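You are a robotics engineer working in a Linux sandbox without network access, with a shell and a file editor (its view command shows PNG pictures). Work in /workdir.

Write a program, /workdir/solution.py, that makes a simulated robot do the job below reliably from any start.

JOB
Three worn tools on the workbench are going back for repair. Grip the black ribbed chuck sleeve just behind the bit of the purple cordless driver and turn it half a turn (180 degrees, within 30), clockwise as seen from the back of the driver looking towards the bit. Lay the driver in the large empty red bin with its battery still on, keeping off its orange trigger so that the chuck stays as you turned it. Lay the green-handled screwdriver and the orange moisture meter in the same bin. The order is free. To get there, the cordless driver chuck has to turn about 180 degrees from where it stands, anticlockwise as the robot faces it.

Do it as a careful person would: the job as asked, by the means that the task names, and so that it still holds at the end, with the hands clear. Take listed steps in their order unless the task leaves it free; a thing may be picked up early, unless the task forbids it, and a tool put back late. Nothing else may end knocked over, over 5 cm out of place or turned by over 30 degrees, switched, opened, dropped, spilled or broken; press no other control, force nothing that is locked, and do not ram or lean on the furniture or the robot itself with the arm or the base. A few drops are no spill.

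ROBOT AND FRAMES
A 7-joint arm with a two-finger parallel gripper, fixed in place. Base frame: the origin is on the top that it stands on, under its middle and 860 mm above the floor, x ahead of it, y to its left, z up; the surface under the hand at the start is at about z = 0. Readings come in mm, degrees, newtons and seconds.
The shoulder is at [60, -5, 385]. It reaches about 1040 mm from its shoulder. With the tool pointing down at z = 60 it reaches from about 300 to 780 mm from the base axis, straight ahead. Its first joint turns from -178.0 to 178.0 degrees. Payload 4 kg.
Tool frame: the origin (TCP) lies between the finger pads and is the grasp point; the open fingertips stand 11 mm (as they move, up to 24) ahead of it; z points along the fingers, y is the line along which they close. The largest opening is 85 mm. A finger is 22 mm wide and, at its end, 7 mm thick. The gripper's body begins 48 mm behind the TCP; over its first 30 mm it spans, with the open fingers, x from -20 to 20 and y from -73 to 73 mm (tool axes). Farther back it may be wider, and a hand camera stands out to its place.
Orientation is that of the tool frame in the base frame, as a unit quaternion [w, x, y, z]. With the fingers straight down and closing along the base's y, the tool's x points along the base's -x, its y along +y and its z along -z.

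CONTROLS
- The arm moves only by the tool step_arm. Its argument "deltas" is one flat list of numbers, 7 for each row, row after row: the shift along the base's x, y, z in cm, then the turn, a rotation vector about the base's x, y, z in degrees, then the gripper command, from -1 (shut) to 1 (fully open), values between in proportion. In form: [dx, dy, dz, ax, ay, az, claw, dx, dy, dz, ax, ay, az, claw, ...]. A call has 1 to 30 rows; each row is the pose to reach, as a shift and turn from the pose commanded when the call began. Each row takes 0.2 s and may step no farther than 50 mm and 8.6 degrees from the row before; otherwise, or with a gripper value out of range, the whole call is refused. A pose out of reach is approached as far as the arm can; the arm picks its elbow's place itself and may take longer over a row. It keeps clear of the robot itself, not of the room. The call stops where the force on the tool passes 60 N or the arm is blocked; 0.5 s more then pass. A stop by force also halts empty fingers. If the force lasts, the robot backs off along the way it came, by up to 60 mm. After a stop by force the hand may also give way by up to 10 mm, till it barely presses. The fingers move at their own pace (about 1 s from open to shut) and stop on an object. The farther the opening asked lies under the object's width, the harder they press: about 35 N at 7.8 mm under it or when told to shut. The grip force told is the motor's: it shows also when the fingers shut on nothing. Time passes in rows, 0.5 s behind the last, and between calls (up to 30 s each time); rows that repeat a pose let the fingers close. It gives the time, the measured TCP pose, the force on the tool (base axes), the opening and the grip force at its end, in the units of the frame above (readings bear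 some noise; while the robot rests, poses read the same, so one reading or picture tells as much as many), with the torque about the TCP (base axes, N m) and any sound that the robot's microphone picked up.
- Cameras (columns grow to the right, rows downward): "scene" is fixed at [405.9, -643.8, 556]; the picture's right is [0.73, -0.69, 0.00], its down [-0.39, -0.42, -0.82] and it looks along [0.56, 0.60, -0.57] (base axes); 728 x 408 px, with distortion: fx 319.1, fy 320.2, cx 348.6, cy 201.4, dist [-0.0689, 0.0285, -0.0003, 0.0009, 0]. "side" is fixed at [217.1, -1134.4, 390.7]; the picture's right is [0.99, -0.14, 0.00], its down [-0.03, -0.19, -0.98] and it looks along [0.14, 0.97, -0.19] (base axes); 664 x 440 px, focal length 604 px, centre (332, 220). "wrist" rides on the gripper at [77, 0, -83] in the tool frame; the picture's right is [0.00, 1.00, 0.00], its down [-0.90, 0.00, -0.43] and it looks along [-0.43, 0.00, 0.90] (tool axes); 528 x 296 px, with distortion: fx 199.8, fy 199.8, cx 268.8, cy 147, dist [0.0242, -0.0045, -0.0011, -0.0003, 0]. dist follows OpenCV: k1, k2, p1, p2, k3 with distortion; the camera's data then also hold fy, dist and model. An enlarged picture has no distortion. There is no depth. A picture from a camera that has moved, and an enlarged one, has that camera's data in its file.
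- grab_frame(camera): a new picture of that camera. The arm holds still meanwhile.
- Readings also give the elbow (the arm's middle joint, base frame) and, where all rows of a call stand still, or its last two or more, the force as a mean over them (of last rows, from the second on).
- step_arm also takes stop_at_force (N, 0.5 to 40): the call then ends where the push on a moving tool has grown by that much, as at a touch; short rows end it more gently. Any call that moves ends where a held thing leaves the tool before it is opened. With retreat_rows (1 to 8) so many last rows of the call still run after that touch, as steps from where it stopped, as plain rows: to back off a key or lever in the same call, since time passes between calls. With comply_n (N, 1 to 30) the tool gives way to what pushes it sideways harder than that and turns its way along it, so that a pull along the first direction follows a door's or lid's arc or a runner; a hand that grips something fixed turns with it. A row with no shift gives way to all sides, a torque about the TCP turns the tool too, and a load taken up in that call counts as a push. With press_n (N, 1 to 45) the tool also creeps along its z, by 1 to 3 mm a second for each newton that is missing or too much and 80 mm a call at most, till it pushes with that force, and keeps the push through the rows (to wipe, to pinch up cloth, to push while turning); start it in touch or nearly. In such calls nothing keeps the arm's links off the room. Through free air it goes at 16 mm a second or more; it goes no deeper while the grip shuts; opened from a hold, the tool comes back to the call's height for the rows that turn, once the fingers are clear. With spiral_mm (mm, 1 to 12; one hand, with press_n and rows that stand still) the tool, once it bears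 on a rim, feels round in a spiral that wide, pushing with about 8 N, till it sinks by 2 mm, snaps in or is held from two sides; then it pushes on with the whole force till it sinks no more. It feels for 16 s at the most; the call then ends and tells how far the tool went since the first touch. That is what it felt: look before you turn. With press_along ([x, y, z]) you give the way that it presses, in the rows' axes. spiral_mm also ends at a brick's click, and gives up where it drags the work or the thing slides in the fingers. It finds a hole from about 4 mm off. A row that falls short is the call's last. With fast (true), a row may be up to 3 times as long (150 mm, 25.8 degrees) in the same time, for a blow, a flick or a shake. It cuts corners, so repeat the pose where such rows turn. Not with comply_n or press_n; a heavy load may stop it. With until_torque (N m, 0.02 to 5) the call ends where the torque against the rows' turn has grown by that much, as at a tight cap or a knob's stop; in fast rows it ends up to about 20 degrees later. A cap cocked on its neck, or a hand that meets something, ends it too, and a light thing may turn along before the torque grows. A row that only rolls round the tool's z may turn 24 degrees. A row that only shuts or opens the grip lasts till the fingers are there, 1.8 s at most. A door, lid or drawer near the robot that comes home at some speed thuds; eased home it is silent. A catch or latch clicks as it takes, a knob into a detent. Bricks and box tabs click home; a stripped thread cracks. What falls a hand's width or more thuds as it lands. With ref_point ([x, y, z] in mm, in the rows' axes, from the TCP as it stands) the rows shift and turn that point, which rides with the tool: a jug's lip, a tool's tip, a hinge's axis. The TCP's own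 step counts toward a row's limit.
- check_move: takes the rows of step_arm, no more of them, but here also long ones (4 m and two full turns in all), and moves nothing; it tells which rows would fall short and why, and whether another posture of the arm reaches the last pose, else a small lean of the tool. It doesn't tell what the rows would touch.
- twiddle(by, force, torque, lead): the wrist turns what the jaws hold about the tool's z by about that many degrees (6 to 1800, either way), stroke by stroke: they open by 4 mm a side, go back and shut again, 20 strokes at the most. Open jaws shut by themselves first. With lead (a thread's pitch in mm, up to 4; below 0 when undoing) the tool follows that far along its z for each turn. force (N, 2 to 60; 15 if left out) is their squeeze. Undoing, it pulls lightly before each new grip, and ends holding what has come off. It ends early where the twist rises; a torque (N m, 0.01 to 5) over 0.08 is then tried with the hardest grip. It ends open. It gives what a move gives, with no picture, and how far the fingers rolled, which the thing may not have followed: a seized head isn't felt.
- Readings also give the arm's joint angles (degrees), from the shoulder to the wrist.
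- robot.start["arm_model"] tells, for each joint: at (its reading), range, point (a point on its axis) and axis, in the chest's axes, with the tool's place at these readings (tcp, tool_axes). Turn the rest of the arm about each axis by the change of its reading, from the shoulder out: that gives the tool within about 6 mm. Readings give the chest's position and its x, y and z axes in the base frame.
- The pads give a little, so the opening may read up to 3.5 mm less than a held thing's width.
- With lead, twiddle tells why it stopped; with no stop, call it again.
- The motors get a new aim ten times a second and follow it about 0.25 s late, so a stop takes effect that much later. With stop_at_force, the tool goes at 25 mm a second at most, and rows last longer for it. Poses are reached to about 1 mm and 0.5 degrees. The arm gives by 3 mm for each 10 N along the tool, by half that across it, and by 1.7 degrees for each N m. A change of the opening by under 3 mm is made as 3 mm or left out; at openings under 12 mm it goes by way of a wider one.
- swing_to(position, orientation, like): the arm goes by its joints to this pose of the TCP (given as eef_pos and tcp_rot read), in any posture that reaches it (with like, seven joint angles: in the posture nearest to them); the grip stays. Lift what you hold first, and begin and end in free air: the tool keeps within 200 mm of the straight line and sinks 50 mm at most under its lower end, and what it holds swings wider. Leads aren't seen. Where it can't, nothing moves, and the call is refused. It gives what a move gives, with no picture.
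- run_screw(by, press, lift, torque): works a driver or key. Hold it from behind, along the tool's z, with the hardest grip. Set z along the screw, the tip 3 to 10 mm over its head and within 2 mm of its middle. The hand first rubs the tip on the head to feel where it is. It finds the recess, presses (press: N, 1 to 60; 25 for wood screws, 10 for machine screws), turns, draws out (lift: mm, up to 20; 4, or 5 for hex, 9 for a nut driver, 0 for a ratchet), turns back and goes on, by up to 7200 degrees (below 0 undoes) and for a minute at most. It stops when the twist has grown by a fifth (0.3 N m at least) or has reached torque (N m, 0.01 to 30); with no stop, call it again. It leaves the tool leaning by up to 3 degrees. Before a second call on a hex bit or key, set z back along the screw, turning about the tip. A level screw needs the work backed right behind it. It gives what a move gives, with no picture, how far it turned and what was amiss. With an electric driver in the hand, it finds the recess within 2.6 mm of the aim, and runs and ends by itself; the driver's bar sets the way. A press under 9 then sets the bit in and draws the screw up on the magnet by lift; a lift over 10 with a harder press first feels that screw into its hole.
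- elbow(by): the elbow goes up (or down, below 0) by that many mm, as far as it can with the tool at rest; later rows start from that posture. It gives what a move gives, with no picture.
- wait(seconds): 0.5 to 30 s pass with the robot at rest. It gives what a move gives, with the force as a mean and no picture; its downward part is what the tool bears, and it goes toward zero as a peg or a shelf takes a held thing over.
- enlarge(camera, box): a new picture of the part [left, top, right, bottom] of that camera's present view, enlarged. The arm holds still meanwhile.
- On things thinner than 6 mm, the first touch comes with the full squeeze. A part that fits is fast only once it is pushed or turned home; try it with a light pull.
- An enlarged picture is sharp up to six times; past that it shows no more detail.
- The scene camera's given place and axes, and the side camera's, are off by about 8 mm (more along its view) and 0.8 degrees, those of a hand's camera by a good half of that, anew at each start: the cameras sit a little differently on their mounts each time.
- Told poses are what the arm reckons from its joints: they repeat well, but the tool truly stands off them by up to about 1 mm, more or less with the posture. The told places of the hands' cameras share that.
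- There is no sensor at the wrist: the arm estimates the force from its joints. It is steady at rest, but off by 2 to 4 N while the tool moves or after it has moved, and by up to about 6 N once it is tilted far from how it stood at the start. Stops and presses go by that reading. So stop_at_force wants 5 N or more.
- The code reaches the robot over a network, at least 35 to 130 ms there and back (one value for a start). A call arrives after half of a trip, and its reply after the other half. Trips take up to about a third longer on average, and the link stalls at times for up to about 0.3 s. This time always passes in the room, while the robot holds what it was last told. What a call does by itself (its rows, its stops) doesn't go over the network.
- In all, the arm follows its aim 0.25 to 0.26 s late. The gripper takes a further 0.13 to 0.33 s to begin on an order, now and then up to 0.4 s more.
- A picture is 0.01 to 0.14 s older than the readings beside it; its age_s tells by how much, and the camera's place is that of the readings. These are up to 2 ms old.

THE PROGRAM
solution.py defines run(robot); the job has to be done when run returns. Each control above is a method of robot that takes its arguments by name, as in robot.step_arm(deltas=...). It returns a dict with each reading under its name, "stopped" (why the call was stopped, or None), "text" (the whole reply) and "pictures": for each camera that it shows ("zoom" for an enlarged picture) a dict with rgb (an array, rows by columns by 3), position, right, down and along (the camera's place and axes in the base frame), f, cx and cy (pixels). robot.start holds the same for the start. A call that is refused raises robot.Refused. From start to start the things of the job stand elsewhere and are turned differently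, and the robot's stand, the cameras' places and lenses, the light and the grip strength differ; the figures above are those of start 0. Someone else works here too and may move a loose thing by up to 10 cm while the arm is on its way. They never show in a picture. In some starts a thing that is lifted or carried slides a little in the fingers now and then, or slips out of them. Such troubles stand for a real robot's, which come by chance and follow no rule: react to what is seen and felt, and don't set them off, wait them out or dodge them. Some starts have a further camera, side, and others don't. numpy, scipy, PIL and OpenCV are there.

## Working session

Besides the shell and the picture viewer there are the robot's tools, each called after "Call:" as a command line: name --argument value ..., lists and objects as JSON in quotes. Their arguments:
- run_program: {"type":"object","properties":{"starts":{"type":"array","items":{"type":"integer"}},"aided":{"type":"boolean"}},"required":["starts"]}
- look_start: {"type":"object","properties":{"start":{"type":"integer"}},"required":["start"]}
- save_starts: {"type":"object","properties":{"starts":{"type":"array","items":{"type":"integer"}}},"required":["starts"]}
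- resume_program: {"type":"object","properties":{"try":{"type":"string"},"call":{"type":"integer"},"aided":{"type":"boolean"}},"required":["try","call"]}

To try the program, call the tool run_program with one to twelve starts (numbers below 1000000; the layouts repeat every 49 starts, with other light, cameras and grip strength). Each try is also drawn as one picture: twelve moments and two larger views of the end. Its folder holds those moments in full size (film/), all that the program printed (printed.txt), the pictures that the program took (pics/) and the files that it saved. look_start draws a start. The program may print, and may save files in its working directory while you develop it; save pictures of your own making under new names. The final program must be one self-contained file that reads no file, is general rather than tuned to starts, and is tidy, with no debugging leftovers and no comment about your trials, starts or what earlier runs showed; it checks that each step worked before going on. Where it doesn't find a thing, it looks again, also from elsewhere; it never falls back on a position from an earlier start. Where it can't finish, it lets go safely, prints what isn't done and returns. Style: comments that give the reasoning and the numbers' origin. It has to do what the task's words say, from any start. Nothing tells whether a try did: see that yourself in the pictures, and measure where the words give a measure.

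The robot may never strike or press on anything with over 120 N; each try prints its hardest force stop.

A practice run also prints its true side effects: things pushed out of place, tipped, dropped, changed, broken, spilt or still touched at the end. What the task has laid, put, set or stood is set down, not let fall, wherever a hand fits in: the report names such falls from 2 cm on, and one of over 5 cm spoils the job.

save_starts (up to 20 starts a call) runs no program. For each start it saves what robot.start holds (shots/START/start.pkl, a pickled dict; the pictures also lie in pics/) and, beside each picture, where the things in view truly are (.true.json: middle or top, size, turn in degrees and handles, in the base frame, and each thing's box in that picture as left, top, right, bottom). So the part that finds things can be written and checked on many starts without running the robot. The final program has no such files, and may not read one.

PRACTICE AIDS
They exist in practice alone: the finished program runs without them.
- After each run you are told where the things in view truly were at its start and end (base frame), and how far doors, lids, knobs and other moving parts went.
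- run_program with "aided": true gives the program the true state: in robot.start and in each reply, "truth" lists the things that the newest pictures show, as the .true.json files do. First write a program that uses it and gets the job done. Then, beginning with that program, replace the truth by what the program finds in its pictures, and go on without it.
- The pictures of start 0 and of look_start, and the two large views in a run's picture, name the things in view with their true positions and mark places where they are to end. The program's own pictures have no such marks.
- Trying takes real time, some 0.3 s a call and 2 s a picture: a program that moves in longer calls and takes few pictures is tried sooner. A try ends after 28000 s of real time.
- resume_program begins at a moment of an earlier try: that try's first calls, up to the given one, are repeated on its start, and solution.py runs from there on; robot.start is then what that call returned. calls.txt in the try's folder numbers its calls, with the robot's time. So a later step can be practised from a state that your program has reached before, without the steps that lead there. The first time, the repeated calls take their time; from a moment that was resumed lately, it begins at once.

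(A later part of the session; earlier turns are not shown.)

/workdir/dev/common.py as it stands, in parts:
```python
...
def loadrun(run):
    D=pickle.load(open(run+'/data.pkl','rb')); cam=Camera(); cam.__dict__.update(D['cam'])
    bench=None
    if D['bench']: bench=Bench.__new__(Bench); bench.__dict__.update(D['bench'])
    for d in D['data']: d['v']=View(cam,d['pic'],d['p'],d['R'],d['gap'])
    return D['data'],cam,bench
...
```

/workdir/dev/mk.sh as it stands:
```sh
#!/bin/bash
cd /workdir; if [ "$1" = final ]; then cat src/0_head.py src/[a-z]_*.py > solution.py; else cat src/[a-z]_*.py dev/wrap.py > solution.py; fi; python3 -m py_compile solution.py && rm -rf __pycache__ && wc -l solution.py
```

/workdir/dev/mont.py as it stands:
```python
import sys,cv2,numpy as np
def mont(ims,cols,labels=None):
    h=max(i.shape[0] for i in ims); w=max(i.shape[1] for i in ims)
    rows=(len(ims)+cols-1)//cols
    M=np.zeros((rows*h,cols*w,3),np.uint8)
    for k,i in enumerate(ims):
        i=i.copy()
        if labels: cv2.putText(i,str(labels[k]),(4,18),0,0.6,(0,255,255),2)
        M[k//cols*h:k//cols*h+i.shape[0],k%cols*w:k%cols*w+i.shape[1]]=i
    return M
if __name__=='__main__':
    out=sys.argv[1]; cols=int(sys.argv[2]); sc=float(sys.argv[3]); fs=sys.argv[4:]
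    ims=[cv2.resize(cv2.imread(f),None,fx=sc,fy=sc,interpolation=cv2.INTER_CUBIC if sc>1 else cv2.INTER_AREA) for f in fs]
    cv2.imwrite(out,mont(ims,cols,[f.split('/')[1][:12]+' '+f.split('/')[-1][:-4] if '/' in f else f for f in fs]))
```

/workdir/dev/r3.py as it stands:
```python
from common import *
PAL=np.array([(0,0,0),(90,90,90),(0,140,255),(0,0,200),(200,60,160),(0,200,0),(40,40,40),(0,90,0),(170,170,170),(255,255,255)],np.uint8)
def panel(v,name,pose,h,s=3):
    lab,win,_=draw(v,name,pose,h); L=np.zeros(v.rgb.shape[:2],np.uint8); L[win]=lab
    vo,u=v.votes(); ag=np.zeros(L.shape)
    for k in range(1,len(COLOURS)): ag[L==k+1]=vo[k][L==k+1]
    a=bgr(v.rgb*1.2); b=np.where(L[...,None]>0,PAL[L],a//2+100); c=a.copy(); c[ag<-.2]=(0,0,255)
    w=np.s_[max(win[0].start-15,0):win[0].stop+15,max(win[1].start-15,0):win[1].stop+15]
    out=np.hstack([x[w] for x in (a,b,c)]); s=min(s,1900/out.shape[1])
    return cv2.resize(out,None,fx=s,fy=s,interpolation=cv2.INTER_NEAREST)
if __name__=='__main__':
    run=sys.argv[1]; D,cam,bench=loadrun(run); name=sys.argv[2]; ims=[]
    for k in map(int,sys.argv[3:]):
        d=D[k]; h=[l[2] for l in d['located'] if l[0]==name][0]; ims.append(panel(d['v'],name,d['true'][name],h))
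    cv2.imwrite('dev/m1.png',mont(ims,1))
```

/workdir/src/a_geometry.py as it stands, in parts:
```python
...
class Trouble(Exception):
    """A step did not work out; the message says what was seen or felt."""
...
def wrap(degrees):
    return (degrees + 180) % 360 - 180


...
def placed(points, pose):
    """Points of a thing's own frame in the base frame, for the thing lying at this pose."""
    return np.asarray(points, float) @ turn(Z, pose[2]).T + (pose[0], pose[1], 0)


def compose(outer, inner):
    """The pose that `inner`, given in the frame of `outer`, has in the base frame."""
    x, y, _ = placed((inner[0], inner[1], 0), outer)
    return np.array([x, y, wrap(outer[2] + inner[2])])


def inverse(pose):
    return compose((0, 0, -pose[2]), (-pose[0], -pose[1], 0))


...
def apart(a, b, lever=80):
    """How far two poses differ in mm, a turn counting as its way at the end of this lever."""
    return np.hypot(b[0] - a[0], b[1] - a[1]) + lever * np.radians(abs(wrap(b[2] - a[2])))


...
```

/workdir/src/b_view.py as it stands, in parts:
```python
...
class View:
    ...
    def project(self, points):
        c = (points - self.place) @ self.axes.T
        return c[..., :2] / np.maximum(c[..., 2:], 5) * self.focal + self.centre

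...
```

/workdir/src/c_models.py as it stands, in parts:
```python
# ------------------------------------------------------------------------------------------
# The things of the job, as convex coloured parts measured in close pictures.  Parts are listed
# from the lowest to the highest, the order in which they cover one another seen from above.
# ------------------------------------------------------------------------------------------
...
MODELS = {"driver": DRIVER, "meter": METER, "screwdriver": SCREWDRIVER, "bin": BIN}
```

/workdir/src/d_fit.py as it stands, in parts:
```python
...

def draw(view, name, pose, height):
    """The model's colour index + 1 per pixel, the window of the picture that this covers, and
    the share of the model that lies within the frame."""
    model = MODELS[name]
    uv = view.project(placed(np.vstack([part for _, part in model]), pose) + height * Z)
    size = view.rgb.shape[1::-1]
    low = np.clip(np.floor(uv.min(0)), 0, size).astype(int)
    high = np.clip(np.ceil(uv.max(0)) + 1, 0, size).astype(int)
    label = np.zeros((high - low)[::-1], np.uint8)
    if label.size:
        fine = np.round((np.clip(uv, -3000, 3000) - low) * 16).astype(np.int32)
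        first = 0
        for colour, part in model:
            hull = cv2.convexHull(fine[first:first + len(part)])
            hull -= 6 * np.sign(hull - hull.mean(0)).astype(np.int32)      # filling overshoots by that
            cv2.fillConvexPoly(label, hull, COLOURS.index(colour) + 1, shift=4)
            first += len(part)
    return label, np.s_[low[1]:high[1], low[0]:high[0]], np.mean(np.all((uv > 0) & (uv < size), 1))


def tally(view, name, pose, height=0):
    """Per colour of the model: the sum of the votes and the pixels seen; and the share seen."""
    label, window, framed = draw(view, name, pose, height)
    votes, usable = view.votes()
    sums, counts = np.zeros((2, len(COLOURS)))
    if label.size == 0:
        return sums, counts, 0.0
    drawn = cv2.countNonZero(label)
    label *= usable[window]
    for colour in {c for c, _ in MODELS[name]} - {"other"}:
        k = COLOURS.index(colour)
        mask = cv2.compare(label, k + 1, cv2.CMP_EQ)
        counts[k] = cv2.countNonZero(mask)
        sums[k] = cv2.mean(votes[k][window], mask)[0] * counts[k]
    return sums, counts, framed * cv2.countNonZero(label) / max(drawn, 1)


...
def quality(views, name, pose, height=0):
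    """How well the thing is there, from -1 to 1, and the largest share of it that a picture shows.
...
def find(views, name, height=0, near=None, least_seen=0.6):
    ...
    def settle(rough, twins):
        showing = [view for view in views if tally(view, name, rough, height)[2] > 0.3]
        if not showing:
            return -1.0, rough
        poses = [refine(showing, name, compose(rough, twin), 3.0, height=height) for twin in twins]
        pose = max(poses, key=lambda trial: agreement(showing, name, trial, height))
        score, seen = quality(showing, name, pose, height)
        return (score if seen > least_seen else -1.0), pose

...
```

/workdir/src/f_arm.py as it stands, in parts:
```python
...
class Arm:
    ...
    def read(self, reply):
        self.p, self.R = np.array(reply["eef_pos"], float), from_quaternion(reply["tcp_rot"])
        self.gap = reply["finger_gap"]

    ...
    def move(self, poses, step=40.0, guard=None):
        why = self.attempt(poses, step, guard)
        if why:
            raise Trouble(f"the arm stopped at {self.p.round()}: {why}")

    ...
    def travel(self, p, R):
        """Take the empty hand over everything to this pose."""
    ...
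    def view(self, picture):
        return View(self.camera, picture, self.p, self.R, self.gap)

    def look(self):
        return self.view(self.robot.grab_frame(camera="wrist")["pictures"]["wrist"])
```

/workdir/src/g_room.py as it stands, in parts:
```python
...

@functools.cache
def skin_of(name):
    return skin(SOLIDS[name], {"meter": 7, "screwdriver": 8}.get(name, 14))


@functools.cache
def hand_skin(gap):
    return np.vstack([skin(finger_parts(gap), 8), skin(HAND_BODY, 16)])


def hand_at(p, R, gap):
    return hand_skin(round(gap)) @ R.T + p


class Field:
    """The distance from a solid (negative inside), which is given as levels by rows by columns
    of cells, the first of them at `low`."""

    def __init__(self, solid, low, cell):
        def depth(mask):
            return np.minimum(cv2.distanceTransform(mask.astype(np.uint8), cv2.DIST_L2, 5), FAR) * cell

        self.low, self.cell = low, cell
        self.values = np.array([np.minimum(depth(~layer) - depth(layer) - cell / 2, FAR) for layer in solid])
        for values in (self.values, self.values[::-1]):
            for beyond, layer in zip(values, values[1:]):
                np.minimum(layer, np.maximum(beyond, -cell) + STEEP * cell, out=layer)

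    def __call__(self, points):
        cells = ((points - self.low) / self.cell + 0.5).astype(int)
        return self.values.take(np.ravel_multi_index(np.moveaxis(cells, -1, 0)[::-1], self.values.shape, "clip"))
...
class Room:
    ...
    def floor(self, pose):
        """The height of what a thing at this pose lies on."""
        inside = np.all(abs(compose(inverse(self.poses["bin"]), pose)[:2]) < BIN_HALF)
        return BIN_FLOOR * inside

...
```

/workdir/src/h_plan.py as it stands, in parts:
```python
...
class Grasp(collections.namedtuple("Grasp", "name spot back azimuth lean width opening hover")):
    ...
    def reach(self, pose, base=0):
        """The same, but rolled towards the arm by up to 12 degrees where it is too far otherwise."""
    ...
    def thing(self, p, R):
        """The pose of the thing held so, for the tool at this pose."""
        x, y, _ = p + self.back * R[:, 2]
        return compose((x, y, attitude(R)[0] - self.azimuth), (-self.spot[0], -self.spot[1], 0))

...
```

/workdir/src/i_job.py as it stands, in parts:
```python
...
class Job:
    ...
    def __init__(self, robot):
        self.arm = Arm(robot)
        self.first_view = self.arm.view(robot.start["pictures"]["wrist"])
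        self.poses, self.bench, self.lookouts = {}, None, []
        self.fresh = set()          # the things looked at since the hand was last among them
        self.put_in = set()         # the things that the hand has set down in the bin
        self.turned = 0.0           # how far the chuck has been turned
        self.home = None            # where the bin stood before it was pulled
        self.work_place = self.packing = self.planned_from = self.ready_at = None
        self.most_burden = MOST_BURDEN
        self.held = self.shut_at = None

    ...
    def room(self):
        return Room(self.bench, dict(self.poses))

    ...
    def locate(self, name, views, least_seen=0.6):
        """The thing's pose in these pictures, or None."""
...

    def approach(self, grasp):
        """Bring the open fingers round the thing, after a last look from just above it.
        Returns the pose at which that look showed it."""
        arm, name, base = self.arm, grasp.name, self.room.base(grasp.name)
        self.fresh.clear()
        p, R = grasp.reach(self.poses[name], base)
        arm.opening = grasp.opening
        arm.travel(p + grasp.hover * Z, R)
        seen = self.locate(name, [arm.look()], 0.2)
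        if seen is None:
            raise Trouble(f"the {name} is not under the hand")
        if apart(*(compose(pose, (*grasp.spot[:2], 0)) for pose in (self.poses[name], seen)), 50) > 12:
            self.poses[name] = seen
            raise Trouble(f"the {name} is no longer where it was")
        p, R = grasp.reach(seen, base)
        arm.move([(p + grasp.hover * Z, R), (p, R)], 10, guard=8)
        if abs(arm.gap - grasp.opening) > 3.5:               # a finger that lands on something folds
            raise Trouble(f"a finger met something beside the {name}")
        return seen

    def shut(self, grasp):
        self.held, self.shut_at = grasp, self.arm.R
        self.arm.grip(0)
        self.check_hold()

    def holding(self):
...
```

View /workdir/dev/m1.png

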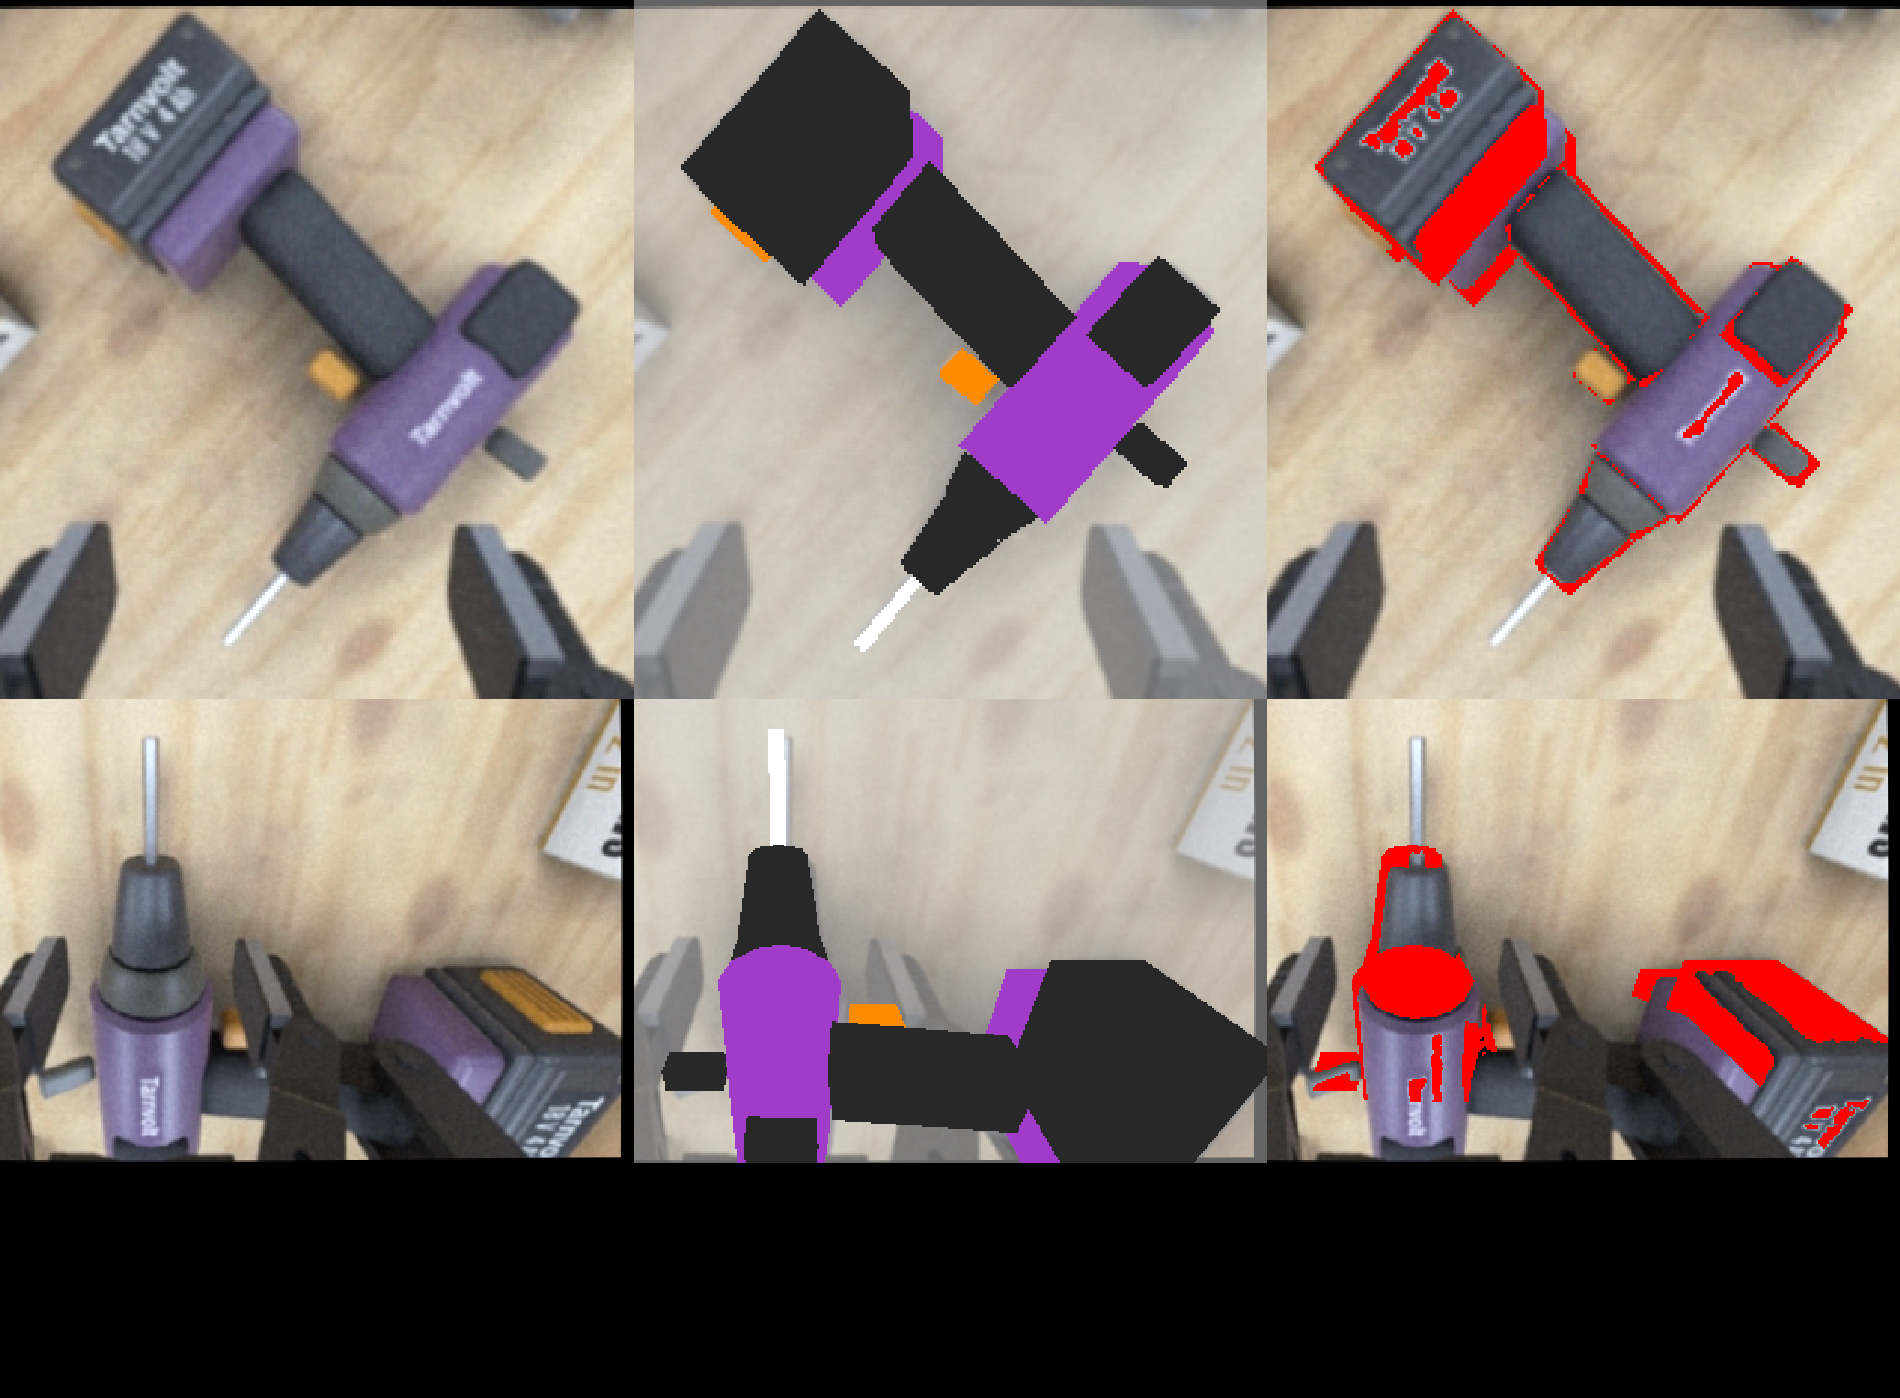

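```bash
cd /workdir && python3 - <<'EOF'
import re
p='src/d_fit.py'; s=open(p).read()
old=s[s.index('def draw('):s.index('def tally(')]
new='''@functools.cache
def footprints(name):
    """For each part the (low, high) corners of the ground that it, or what it sits on, stands over."""
    spans = [np.array([part.min(0), part.max(0)])[:, :2] for _, part in MODELS[name]]
    return np.array([next(host for host in spans if np.all((host[0] <= span.mean(0)) & (span.mean(0) <= host[1])))
                     for span in spans])


def draw(view, name, pose, height):
    """The model's colour index + 1 per pixel, the window of the picture that this covers, and
    the share of the model that lies within the frame.  Nearer parts are painted over farther ones."""
    colours, parts = zip(*MODELS[name])
    uv = view.project(placed(np.vstack(parts), pose) + height * Z)
    size = view.rgb.shape[1::-1]
    low = np.clip(np.floor(uv.min(0)), 0, size).astype(int)
    high = np.clip(np.ceil(uv.max(0)) + 1, 0, size).astype(int)
    label = np.zeros((high - low)[::-1], np.uint8)
    if label.size:
        fine = np.round((np.clip(uv, -3000, 3000) - low) * 16).astype(np.int32)
        corners = np.split(fine, np.cumsum([len(part) for part in parts]))
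        foot = placed(view.place, inverse(pose))[:2]
        away = np.linalg.norm(np.clip(foot, *footprints(name).transpose(1, 0, 2)) - foot, axis=1)
        for k in np.argsort(-away, kind="stable"):
            hull = cv2.convexHull(corners[k])
            hull -= 6 * np.sign(hull - hull.mean(0)).astype(np.int32)      # filling overshoots by that
            cv2.fillConvexPoly(label, hull, COLOURS.index(colours[k]) + 1, shift=4)
    return label, np.s_[low[1]:high[1], low[0]:high[0]], np.mean(np.all((uv > 0) & (uv < size), 1))


'''
s=s.replace(old,new)
s=s.replace("showing = [view for view in views if tally(view, name, rough, height)[2] > 0.3]","showing = [view for view in views if tally(view, name, rough, height)[2] > least_seen / 2]")
open(p,'w').write(s)
p='src/c_models.py'; s=open(p).read()
s=s.replace("""# The things of the job, as convex coloured parts measured in close pictures.  Parts are listed
# from the lowest to the highest, the order in which they cover one another seen from above.""","""# The things of the job, as convex coloured parts measured in close pictures.  A part that sits
# on another is listed after it.""")
open(p,'w').write(s)
EOF
cat > dev/r4.py <<'EOF'
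# replay all recorded locate() calls
from common import *
def err(n,t,pose):
    if pose is None: return None
    e=compose(inverse(t),pose)
    if n=='bin' and abs(e[2])>90: e[2]=wrap(e[2]+180)
    return e
only=sys.argv[1]
for run in sys.argv[2:]:
    D,cam,bench=loadrun(run)
    for k,d in enumerate(D):
        for name,last,h,r,a,poses,held in d.get('located',[]):
            if k<13 or d['true'][name] is None or only not in ('all',name): continue
            J=Job.__new__(Job); J.poses=dict(poses); J.bench=bench; J.height_of=lambda n: h if n==name else (d['p'][2]-30 if n==held else 0)
            t=time.time(); p=J.locate(name,[d['v']],*a); t=time.time()-t
            print(run[-10:],k,name,a,'held' if held else '',err(name,d['true'][name],r),'->',err(name,d['true'][name],p),'q',np.array(quality([d['v']],name,p,h)) if p is not None else '','%.1fs'%t)
EOF
python3 dev/r4.py all runs/011_start0 | awk 'NR<28 || NR>52'; python3 dev/r3.py runs/011_start0 driver 29 30
```

```text
011_start0 13 screwdriver ()  [-0.31  0.87 -1.14] -> [-0.31  0.87 -1.14] q [0.65 1.  ] 0.1s
011_start0 14 driver ()  [-1.67 -4.    0.  ] -> [-1.2  -2.51  0.  ] q [0.68 0.82] 0.1s
011_start0 14 meter ()  [-1.31  0.24  0.29] -> [-1.31  0.24  0.29] q [0.68 1.  ] 0.0s
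011_start0 15 driver ()  [ 0.66 -1.37  0.  ] -> [-0.09 -1.74 -0.26] q [0.69 1.  ] 0.1s
011_start0 16 bin ()  [ 0.46 -2.26  0.43] -> [ 0.46 -2.26  0.43] q [0.97 0.95] 0.0s
011_start0 17 bin (0.2,)  [ 0.09 -3.01  0.43] -> [ 0.09 -3.01  0.43] q [0.73 0.35] 0.0s
011_start0 18 meter ()  [-0.19  1.74  0.81] -> [-0.19  1.74  0.81] q [0.61 1.  ] 0.0s
011_start0 18 bin ()  [ 1.64 -1.28  0.43] -> [ 1.64 -1.28  0.43] q [0.96 0.89] 0.0s
011_start0 19 screwdriver ()  [-1.44  0.9  -0.88] -> [-1.44  0.9  -0.88] q [0.7  0.76] 0.0s
011_start0 20 screwdriver (0.2,)  [-2.19  0.53 -0.88] -> [-1.45  0.15 -0.61] q [0.84 0.9 ] 0.0s
011_start0 21 screwdriver (0.2,) held [-2.19  0.53 -0.88] -> [-0.69  0.51 -1.14] q [0.86 0.85] 0.0s
011_start0 22 screwdriver (0.2,) held [-5.76 -1.79 -0.01] -> [-3.14 -1.43 -0.53] q [0.82 0.84] 0.0s
011_start0 22 bin (0.2,) held [3.12 0.23 0.43] -> [3.12 0.23 0.43] q [0.83 0.43] 0.0s
011_start0 23 screwdriver ()  [-1.96 -1.57 -0.65] -> [-1.96 -1.57 -0.65] q [0.43 1.  ] 0.2s
011_start0 23 meter ()  [-1.31  2.49  0.81] -> [-1.31  2.49  0.81] q [0.62 1.  ] 0.0s
011_start0 23 bin ()  [ 1.64 -2.03  0.43] -> [ 1.64 -2.03  0.43] q [0.9  0.89] 0.0s
011_start0 24 driver ()  [-1.55 -3.8   0.04] -> [-0.84 -2.5   0.  ] q [0.67 0.82] 0.0s
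011_start0 24 meter ()  [-1.32  1.74  0.03] -> [-1.32  1.74  0.03] q [0.68 1.  ] 0.0s
011_start0 25 meter (0.2,)  [-0.19  2.86  0.29] -> [-0.19  2.86  0.29] q [0.69 1.  ] 0.0s
011_start0 26 meter (0.2,) held [ 1.08  2.14 -0.71] -> [ 1.08  2.14 -0.71] q [0.61 0.94] 0.1s
011_start0 27 meter (0.2,) held [0.06 0.2  0.69] -> [0.06 0.2  0.69] q [0.62 0.94] 0.1s
011_start0 27 bin (0.2,) held None -> [1.62 0.59 0.43] q [0.35 0.18] 0.0s
011_start0 28 screwdriver ()  [-0.79 -0.95 -0.12] -> [-0.79 -0.95 -0.12] q [0.46 1.  ] 0.2s
011_start0 28 meter ()  [-0.85 -0.38 -0.68] -> [-0.1  -0.76 -0.42] q [0.63 1.  ] 0.0s
011_start0 28 bin ()  [ 1.64 -1.28  0.43] -> [ 1.64 -1.28  0.43] q [0.77 0.92] 0.0s
011_start0 29 driver ()  [-0.09 -1.37  0.  ] -> [-0.46 -1.37  0.  ] q [0.68 1.  ] 0.0s
011_start0 30 driver (0.2,)  [-32.03  -7.48   2.4 ] -> [-4.19 -1.04 -1.27] q [0.48 0.51] 0.5s
011_start0 56 driver (0.2,)  [-30.31  -6.32   2.14] -> [-2.95 -3.29  0.  ] q [0.48 0.52] 0.4s
011_start0 57 driver ()  [-0.07 -0.96  0.04] -> [ 0.31 -1.12 -0.22] q [0.69 0.97] 0.1s
011_start0 58 driver (0.2,)  [-30.36  -6.01   1.65] -> [-3.19 -2.96  0.04] q [0.5  0.53] 0.4s
011_start0 59 screwdriver ()  [-2.42 -1.01  0.93] -> [-2.42 -1.01  0.93] q [0.45 1.  ] 0.2s
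011_start0 59 meter ()  [-0.85 -0.38 -0.68] -> [-0.85 -0.38 -0.68] q [0.64 1.  ] 0.0s
011_start0 59 bin ()  [ 1.64 -2.03  0.43] -> [ 1.64 -2.03  0.43] q [0.76 0.9 ] 0.0s
011_start0 60 bin (0.2,)  None -> [ 0.16 -4.67  0.43] q [0.56 0.37] 0.0s
011_start0 61 screwdriver ()  [ 1.08 -1.75 -0.12] -> [ 1.08 -1.75 -0.12] q [0.45 1.  ] 0.2s
011_start0 61 meter ()  [-1.6  -1.13  0.89] -> [-1.6  -1.13  0.89] q [0.63 1.  ] 0.0s
011_start0 61 bin ()  [ 2.02 -2.03  0.43] -> [ 2.02 -2.03  0.43] q [0.76 0.89] 0.0s
011_start0 62 bin (0.2,)  None -> [ 0.17 -5.79  0.43] q [0.56 0.37] 0.0s
011_start0 63 screwdriver ()  [-1.51 -1.04 -1.44] -> [-1.51 -1.04 -1.44] q [0.46 1.  ] 0.2s
011_start0 63 meter ()  [-1.6  -1.13 -0.16] -> [-1.6  -1.16 -0.16] q [0.64 1.  ] 0.0s
011_start0 63 bin ()  [ 1.64 -2.03  0.43] -> [ 1.64 -2.03  0.43] q [0.76 0.89] 0.0s
011_start0 64 bin (0.2,)  None -> [ 0.16 -4.67  0.43] q [0.57 0.37] 0.1s
```

View /workdir/dev/m1.png

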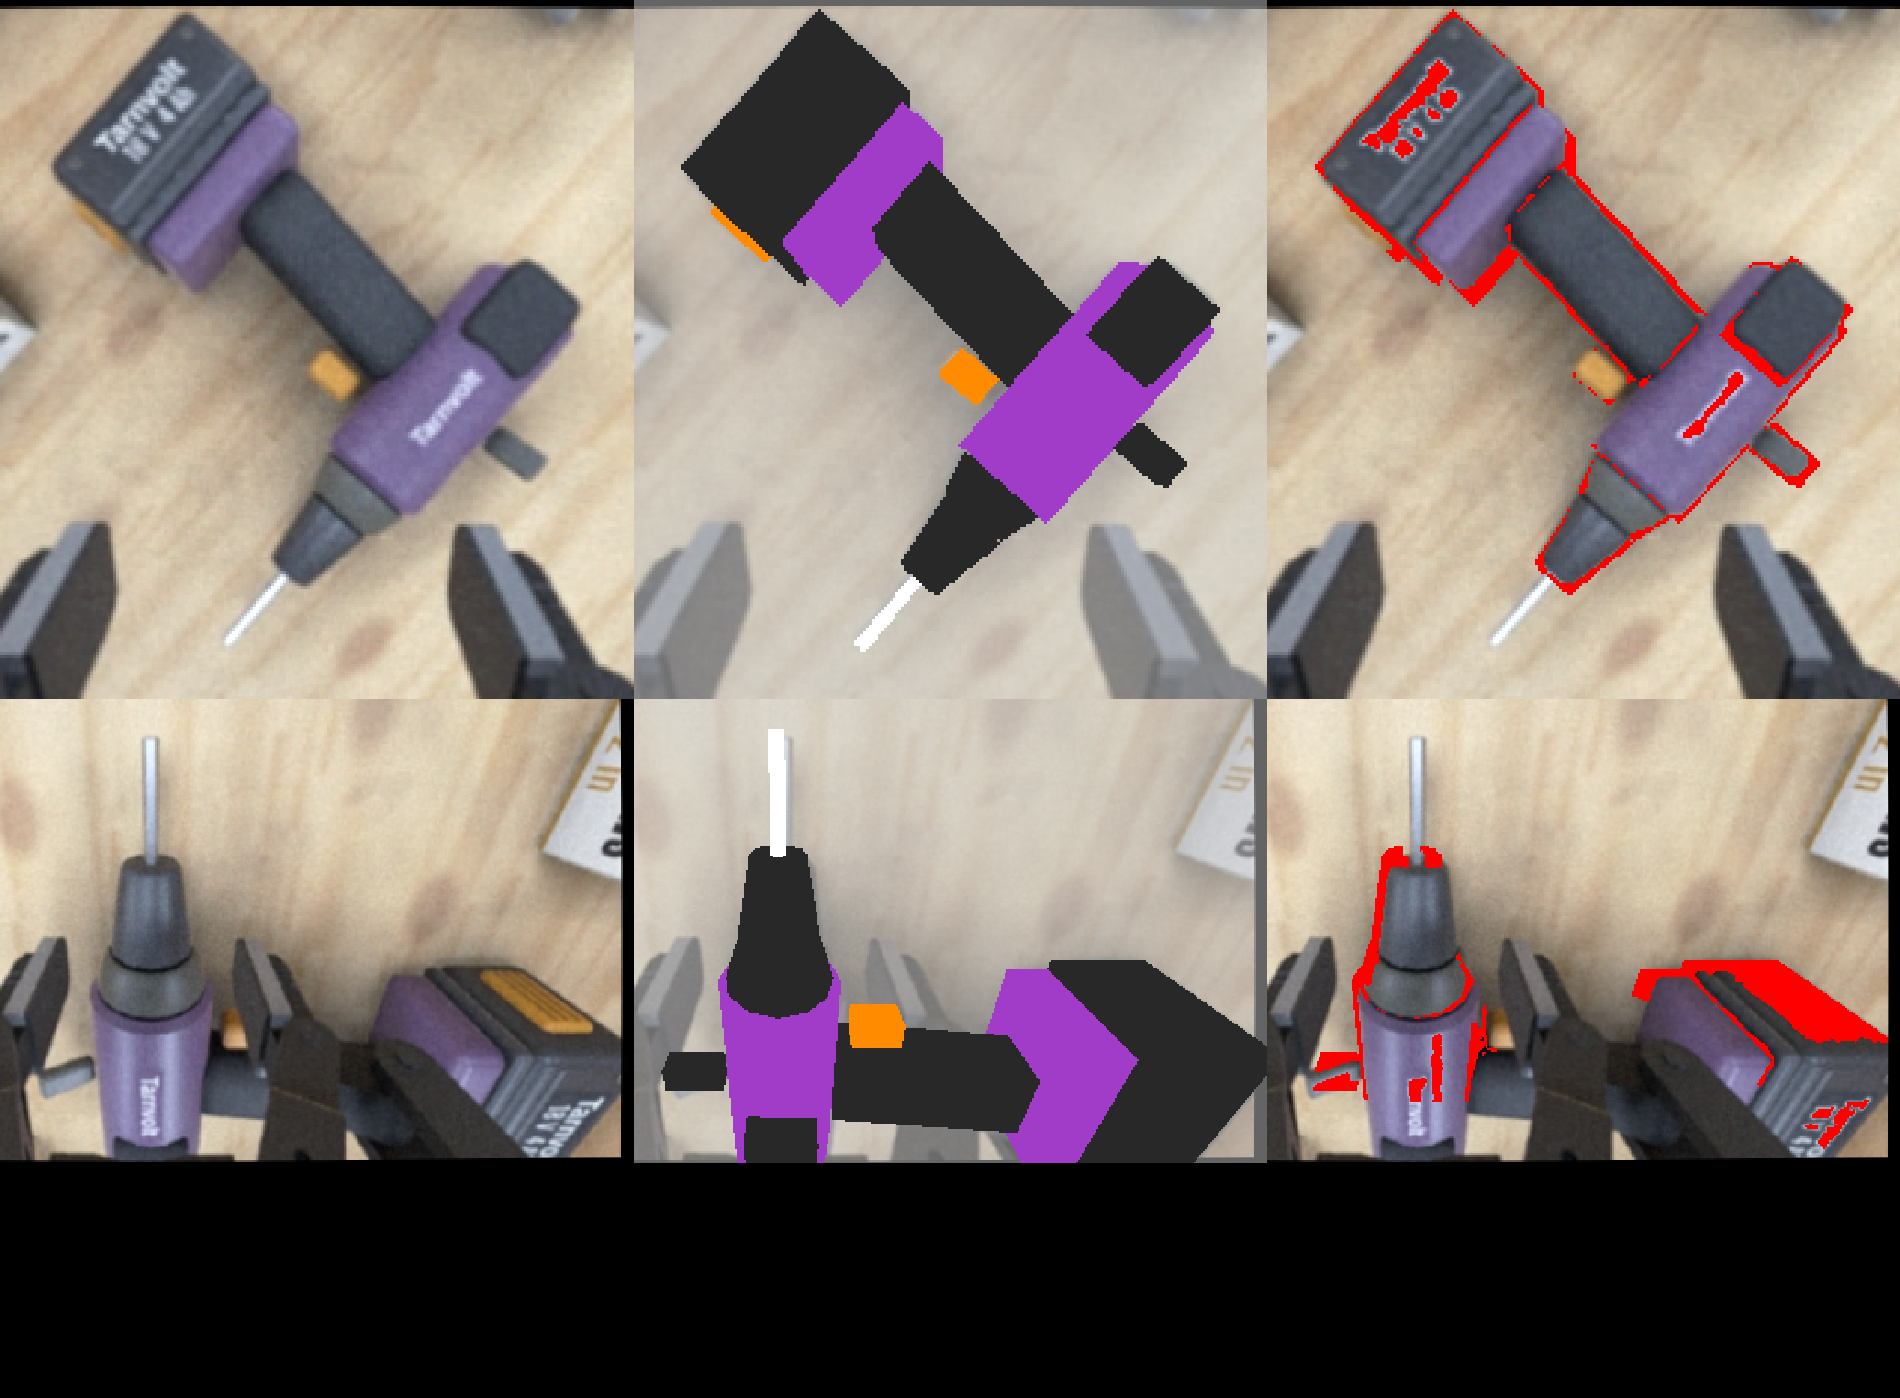

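```bash
cd /workdir && python3 - <<'EOF'
p='src/i_job.py'; s=open(p).read()
old=s[s.index('    def approach(self, grasp):'):s.index('    def shut(self, grasp):')]
new='''    def approach(self, grasp):
        """Bring the open fingers round the thing, after a last look from just above it.
        Returns the pose that they went for.

        That look shows only part of the thing.  If it differs from the look from higher up, the
        thing may just have been moved; if it does so again at the same pose, the fuller look holds."""
        arm, name, base = self.arm, grasp.name, self.room.base(grasp.name)
        pose = self.poses[name]
        self.fresh.clear()
        p, R = grasp.reach(pose, base)
        arm.opening = grasp.opening
        arm.travel(p + grasp.hover * Z, R)
        seen = self.locate(name, [arm.look()], 0.2)
        if seen is not None and apart(*(compose(at, (*grasp.spot[:2], 0)) for at in (pose, seen)), 50) < 12:
            pose = seen
        elif name not in self.doubted or apart(self.doubted[name], pose) > 8:
            self.doubted[name] = pose
            raise Trouble(f"the {name} does not show under the hand as it should")
        p, R = grasp.reach(pose, base)
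        arm.move([(p + grasp.hover * Z, R), (p, R)], 10, guard=8)
        if abs(arm.gap - grasp.opening) > 3.5:               # a finger that lands on something folds
            raise Trouble(f"a finger met something beside the {name}")
        return pose

'''
s=s.replace(old,new)
s=s.replace("""        self.put_in = set() ""","""        self.doubted = {}           # poses that a look from just above did not bear out
        self.put_in = set() """)
open(p,'w').write(s)
EOF
dev/mk.sh
```

```text
1845 solution.py
```

Call:
run_program --starts '[0]' --aided true

```text
start 0: the program ran to its end; ended at 1383 s after 549 calls; force stops 0; side effects: bin bad parts tipped; meter on the floor; bin bad parts on the floor; screwdriver on the floor; bin bad parts was pushed out of place; pack came off; picture: runs/012_start0/film.png
truly, at the start (base frame, mm): cordless driver chuck middle [537.0, 400.0, 34.0], turned to -0.0 degrees (shut 0.0, open 360.0); cross screwdriver middle [290.0, -85.0, 15.0], turned 23.0 degrees; bad parts bin top [772.0, -6.0, 4.0], turned 172.0 degrees; cordless driver middle [635.0, 467.0, 34.0], turned 180.0 degrees; moisture meter middle [608.0, 275.0, 14.0], turned -115.0 degrees; moisture meter power switch middle [571.0, 292.0, 44.0], turned to -0.0 degrees (shut 0.0, open 50.0); pine block middle [190.0, 170.0, 19.0], turned 1.0 degrees; cordless driver direction switch middle [640.0, 354.0, 40.0], turned to 0.0 degrees (shut 0.0, open 50.0); treated block middle [190.0, 280.0, 19.0], turned 1.0 degrees; cordless driver trigger middle [610.0, 449.0, 34.0], slid to -0.0 (shut 0.0, open 8.0); battery pack middle [270.0, 500.0, 84.0], turned 0.0 degrees; black screw middle [820.0, 205.0, 102.0], slid to 0.0 (shut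 0.0, open 25.0)
truly, at the end (base frame, mm): cordless driver chuck middle [371.0, 280.0, 28.0], turned to 158.2 degrees (shut 0.0, open 360.0); cross screwdriver middle [694.0, -434.0, -844.0], turned -169.0 degrees; cordless driver middle [465.0, 352.0, 33.0], turned -177.0 degrees; moisture meter middle [704.0, -471.0, -830.0], turned -73.0 degrees; square outlet box middle [30.0, 600.0, 20.0], turned 6.0 degrees; battery charger plug middle [380.0, 680.0, 200.0], turned 0.0 degrees; battery pack middle [-168.0, 563.0, 54.0], turned -15.0 degrees; battery pack middle [270.0, 500.0, 84.0], turned 0.0 degrees; work light middle [-180.0, 520.0, 107.0], turned -15.0 degrees; battery charger cord middle [357.0, 647.0, 55.0]
truly, parts that move: cordless driver chuck turns from 0 (shut) to 360 (open) degrees: -0 at the start, -4.1 to 164.6 on the way, 158.2 at the end; moisture meter power switch turns from 0 (shut) to 50 (open) degrees: -0 at the start, -0 to -0 on the way, -0 at the end; cordless driver direction switch turns from 0 (shut) to 50 (open) degrees: 0 at the start, 0 to 0 on the way, 0 at the end; cordless driver trigger slides from 0 (shut) to 8 (open) mm: -0 at the start, -0 to -0 on the way, -0 at the end; black screw slides from 0 (shut) to 25 (open) mm: 0 at the start, 0 to 0 on the way, 0 at the end; first nail slides from 0 (shut) to 25 (open) mm: 0 at the start, 0 to 0 on the way, 0 at the end; brass screw slides from 0 (shut) to 25 (open) mm: 0 at the start, 0 to 0 on the way, 0 at the end; zinc screw slides from 0 (shut) to 25 (open) mm: 0 at the start, 0 to 0 on the way, 0 at the end
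Looking again: the driver met something 44 mm above its place.
Looking again: the driver met something 37 mm above its place.
Looking again: the driver met something 39 mm above its place.
Looking again: the driver met something 38 mm above its place.
Looking again: the driver met something 43 mm above its place.
Looking again: the driver met something 43 mm above its place.
Looking again: the driver met something 43 mm above its place.
Looking again: the driver met something 35 mm above its place.
Looking again: the driver met something 38 mm above its place.
Looking again: the driver met something 44 mm above its place.
Looking again: the driver met something 39 mm above its place.
Looking again: the driver met something 39 mm above its place.
Looking again: the driver met something 41 mm above its place.
Looking again: the driver met something 41 mm above its place.
Looking again: the driver met something 45 mm above its place.
Giving up: too many steps went wrong.
Not done: the driver is not laid in the bin; the bin is not back in its place.
```

```bash
cd /workdir && sed -n '50,135p' runs/012_start0/log.txt | cut -c1-230; echo ...; tail -30 runs/012_start0/log.txt | cut -c1-230
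```

```text
  223      see meter pic 26 [ 772.1  -13.7 -166.2] err [0.  0.7 1.8] z96 tilt0
  223      see bin pic 26 [701.7 -34.4 172.6] err [ 1.4 -0.4  0.6]
  229    lower p [745.8 -17.9  30.2] att [ 9.8 13.3  0.1] F [1.1, 1.0, 0.1] gap 56.1 q3,7 -1 16 
  231    release p [745.  -18.3  28.4] att [ 9.8 13.3  0.1] F [-1.7, -1.2, -0.2] gap 70.4 q3,7 -1 16 
  233 INSPECT #92 bin
  236      see screwdriver pic 27 [ 785.5  -93.5 -143.9] err [-1.3 -0.9 -1.9] z19 tilt0
  236      see meter pic 27 [ 774.5  -13.3 -168.9] err [-1.6 -0.5  1.1] z18 tilt0
  236      see bin pic 27 [701.9 -32.5 172.4] err [ 1.4 -2.3  0.4]
  236 INSPECT #94 driver
  240      see driver pic 28 [ 649.4  486.4 -180. ] err [-0.4 -1.4  0. ] z34 tilt90
  240 DRAG #96 score 25 driver spot [110  85] az 0 lean 0 open 57 way 2 to [ 586.1  437.5 -180. ] target None
  246      see driver pic 29 [651.6 487.1 179.2] err [-2.6 -2.1 -0.8] z34 tilt90
  252    shut p [539.7 401.6  41.1] att [179.5  -0.3   0.5] F [-1.7, -2.7, -1.8] gap 38.1 q3,7 -36 116 
  256    slide p [476.6 356.4  42.1] att [179.5   0.1  -0.2] F [-1.2, 1.4, -0.9] gap 37.5 q3,7 -34 107 
  258    release p [476.8 356.5  42.9] att [179.5   0.1  -0.2] F [-0.8, 1.2, -1.9] gap 57.4 q3,7 -34 107 
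  258 INSPECT #103 driver
  264      see driver pic 30 [585.6 440.1 179.5] err [-0.7 -1.1  0. ] z33 tilt90
  264 TURN_CHUCK #106
  269      see driver pic 31 [584.1 439.8 179.7] err [ 0.8 -0.7  0.3] z33 tilt90
  276    shut p [474.  350.7  40.6] att [-0.1  0.1 29.7] F [-0.5, -0.5, -1.5] gap 40.9 q3,7 -29 -0 
  281    release p [472.9 359.7  41.1] att [ -0.2   0.3 -29.9] F [-0.6, -0.6, -0.7] gap 57.4 q3,7 24 -47 turned 59
  286    shut p [474.  350.7  40.5] att [-0.1 -0.3 29.9] F [0.2, 0.8, -0.6] gap 38.4 q3,7 -28 3 turned 59
  291    release p [473.8 360.   41.4] att [ -0.3   0.1 -29.9] F [1.0, 0.8, 0.3] gap 57.7 q3,7 26 -46 turned 119
  296    shut p [473.8 351.1  40. ] att [-0.3  0.2 30.3] F [-3.3, -2.8, -3.3] gap 38.1 q3,7 -29 4 turned 119
  301    release p [473.7 359.4  42.1] att [ -0.7   0.1 -30.3] F [2.7, -0.2, -0.3] gap 57.4 q3,7 28 -46 turned 180
  303 INSPECT #123 driver
  307      see driver pic 32 [579.6 437.5 179.2] err [ 0.2 -0.5 -0.3] z33 tilt90
  307 CARRY #126 score 15 driver spot [ 0 -2] az 84 lean 0 open 72 way 7 to [501.6 372.5 179.2] target [630.1 -21.9  -9.6]
  315      see driver pic 33 [ 579.3  438.2 -179.8] err [ 0.6 -1.2  0.8] z33 tilt90
  320    shut p [579.8 439.8  37.2] att [-95.8   0.2  -0.2] F [1.3, 4.8, 0.2] gap 44.3 q3,7 39 -119 turned 180
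  320      see driver pic 34 [ 580.4  439.  -179. ] err [-1.2 -1.   0.4] z33 tilt90
  326    slide p [501.4 372.9  37.2] att [-97.3  -0.3   0.4] F [2.3, 0.0, -1.7] gap 44.0 q3,7 37 -106 turned 180
  340    fly p [631.8 -23.7 117.1] att [73.2  0.2 -0.9] F [-0.2, -0.5, -11.5] gap 44.0 q3,7 -4 73 turned 180
  340      see driver pic 35 [642.6  -1.1 162.6] err [  7.8  26.5 174.7] z102 tilt61
  340      see bin pic 35 None 
  344    stop: stopped in row 5: the force on the tool changed by as much as was asked; the commanded pose now lies on the row's line, as far along as the tool got p [630.8, -22.8, 85.2] F [-0.8, 1.2, -9.8] q [-5.0, 56.6, -4.2, 78
  358    fly p [501.1 372.3  56.3] att [-96.8   1.1   0.4] F [0.2, -0.9, -1.9] gap 44.0 q3,7 37 -109 turned 180
  363    stop: stopped in row 7: the force on the tool changed by as much as was asked; the commanded pose now lies on the row's line, as far along as the tool got p [501.4, 374.2, 37.5] F [-0.9, 0.1, -3.3] q [58.9, 66.5, 36.2, 77
  363    lower p [501.4 374.2  37.5] att [-97.9   0.6   0.2] F [-0.9, 0.1, -3.3] gap 44.0 q3,7 36 -109 turned 180
  363   TROUBLE the driver met something 44 mm above its place
  363 LET_GO #144
  365    release p [501.5 374.1  37.6] att [-97.9   0.4  -0.2] F [1.1, 1.1, -1.5] gap 57.7 q3,7 36 -109 turned 180
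  367 INSPECT #146 driver
  373      see driver pic 36 None 
  373 SEARCH #149 driver
  375      see driver pic 37 None 
  378      see driver pic 38 None 
  382      see driver pic 39 None 
  386      see driver pic 40 [497.3 374.2 179.5] err [ 3.1 -3.1  1.8] z33 tilt90
  390      see driver pic 41 [499.1 372.5 178.4] err [ 1.3 -1.5  0.7] z33 tilt90
  390 CARRY #159 score 15 driver spot [ 0 -2] az 84 lean 0 open 72 way 1 to [499.1 372.5 178.4] target [630.1 -21.9  -9.6]
  398      see driver pic 42 [498.7 372.2 178.9] err [ 1.6 -1.1  1.2] z33 tilt90
  403    shut p [499.2 374.1  36.9] att [-96.9   0.1   0.2] F [-0.8, -0.4, 0.1] gap 44.0 q3,7 14 -125 turned 180
  403      see driver pic 43 [499.1 372.9 180. ] err [-0.2 -0.9  0.6] z33 tilt90
  403    slide p [499.2 374.1  36.9] att [-96.9   0.1   0.2] F [-0.8, -0.4, 0.1] gap 44.0 q3,7 14 -125 turned 180
  418    fly p [629.5 -23.5 117. ] att [73.4  0.4 -0.4] F [-2.2, -0.8, -10.1] gap 44.0 q3,7 -31 53 turned 180
  418      see driver pic 44 [640.   -1.  163.4] err [  6.8  24.3 174.4] z106 tilt64
  418      see bin pic 44 None 
  422    stop: stopped in row 6: the force on the tool changed by as much as was asked; the commanded pose now lies on the row's line, as far along as the tool got p [629.8, -22.9, 77.7] F [0.8, 0.0, -10.6] q [-17.8, 61.3, -29.1, 
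  436    fly p [499.9 373.9  57. ] att [-96.6   0.4   0.7] F [1.7, 1.1, -4.1] gap 44.0 q3,7 14 -125 turned 180
  440    lower p [500.2 374.7  36.8] att [-97.3   0.1  -0.2] F [-1.9, 2.0, 5.0] gap 44.0 q3,7 14 -125 turned 180
  440   TROUBLE the driver met something 37 mm above its place
  440 LET_GO #176
  442    release p [500.2 374.5  36.7] att [-97.3   0.3  -0.2] F [-2.0, 0.2, -1.8] gap 57.7 q3,7 14 -125 turned 180
  444 INSPECT #178 driver
  450      see driver pic 45 [497.7 372.7 178.6] err [ 0.9 -1.7  0.4] z33 tilt90
  450 CARRY #181 score 15 driver spot [ 0 -2] az 84 lean 0 open 72 way 1 to [497.7 372.7 178.6] target [630.1 -21.9  -9.6]
  458      see driver pic 46 [496.9 372.3 179.4] err [ 1.6 -1.3  1.2] z33 tilt90
  464    shut p [497.5 374.8  37.1] att [-96.6   0.3   0.5] F [-1.0, 4.1, -1.0] gap 44.0 q3,7 14 -124 turned 180
  464      see driver pic 47 [498.1 372.3 180. ] err [-1.2 -1.3  0.5] z33 tilt90
  464    slide p [497.5 374.8  37.1] att [-96.6   0.3   0.5] F [-1.0, 4.1, -1.0] gap 44.0 q3,7 14 -124 turned 180
  478    fly p [630.1 -25.4 117.5] att [73.7 -0.1  0.1] F [1.0, 0.5, -12.6] gap 44.0 q3,7 -31 54 turned 180
  478      see driver pic 48 [641.   -1.5 163.9] err [  8.   24.1 174.9] z104 tilt63
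  478      see bin pic 48 None 
  483    stop: stopped in row 5: the force on the tool changed by as much as was asked; the commanded pose now lies on the row's line, as far along as the tool got p [629.9, -24.0, 80.1] F [-2.3, 1.1, -7.8] q [-18.0, 61.1, -29.3, 
  496    fly p [498.5 375.8  57.8] att [-96.5   1.1   0.7] F [0.6, -1.7, -1.8] gap 44.0 q3,7 15 -126 turned 180
  500    lower p [497.9 375.6  36.9] att [-97.1   0.2   0.2] F [-1.5, 1.8, 5.9] gap 44.0 q3,7 14 -125 turned 180
  500   TROUBLE the driver met something 39 mm above its place
  500 LET_GO #198
  502    release p [497.8 375.5  37. ] att [-97.1   0.1   0.3] F [1.1, 0.6, -1.9] gap 57.7 q3,7 14 -125 turned 180
  505 INSPECT #200 driver
  511      see driver pic 49 [496.2 372.6 178.9] err [ 0.5 -1.6  0.1] z33 tilt90
  511 CARRY #203 score 15 driver spot [ 0 -2] az 84 lean 0 open 72 way 1 to [496.2 372.6 178.9] target [630.1 -21.9  -9.6]
  518      see driver pic 50 [495.5 372.3 179.7] err [ 1.2 -1.2  0.9] z33 tilt90
  524    shut p [496.3 373.8  36.8] att [-96.5   0.1   0.1] F [0.6, 1.0, -0.6] gap 44.3 q3,7 15 -123 turned 180
  524      see driver pic 51 [ 497.   372.7 -179.7] err [-1.1 -1.7  0.8] z33 tilt90
...
 1286    stop: stopped in row 5: the force on the tool changed by as much as was asked; the commanded pose now lies on the row's line, as far along as the tool got p [631.6, -22.8, 85.7] F [0.0, 0.6, -9.8] q [-28.6, 71.1, -56.9, 7
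 1300    fly p [478.2 371.   59.6] att [-93.    1.    0.6] F [-1.1, -0.1, -1.6] gap 44.0 q3,7 -19 -154 turned 180
 1302    stop: stopped in row 3: the force on the tool changed by as much as was asked; the commanded pose now lies on the row's line, as far along as the tool got p [475.6, 373.9, 46.3] F [0.2, -0.1, -9.0] q [32.1, 61.2, -18.6, 8
 1304    stop: stopped in row 7: the force on the tool changed by as much as was asked; the commanded pose now lies on the row's line, as far along as the tool got p [478.2, 374.4, 38.5] F [-0.5, 0.9, -9.5] q [33.2, 62.0, -17.3, 8
 1304    lower p [478.2 374.4  38.5] att [-93.    1.1   1.3] F [-0.5, 0.9, -9.5] gap 44.0 q3,7 -17 -155 turned 180
 1304   TROUBLE the driver met something 45 mm above its place
 1304 LET_GO #512
 1306    release p [478.2 374.7  38.2] att [-93.    0.5   0.5] F [1.5, 0.2, -1.1] gap 57.7 q3,7 -18 -154 turned 180
 1308 LET_GO #514
 1310 INSPECT #515 bin
 1314      see screwdriver pic 122 None 
 1314      see meter pic 122 None 
 1314      see bin pic 122 None 
 1314 SEARCH #517 bin
 1316      see bin pic 123 None 
 1319      see bin pic 124 None 
 1322      see bin pic 125 None 
 1326      see bin pic 126 None 
 1330      see bin pic 127 None 
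 1333      see bin pic 128 None 
 1338      see bin pic 129 None 
 1342      see bin pic 130 None 
 1345      see bin pic 131 None 
 1349      see bin pic 132 None 
 1353      see bin pic 133 None 
 1364      see bin pic 134 None 
 1367      see bin pic 135 None 
 1380      see bin pic 136 None 
 1383      see bin pic 137 None 
 1383 END turned 179.81277168070346 true 158.2 home [771.5  -3.3 172.4] {'bin': array([701.9, -32.5, 172.4]), 'driver': array([ 479.9,  369.6, -176.6]), 'screwdriver': array([ 785.5,  -93.5, -143.9]), 'meter': array([ 774.5,  -13.
```

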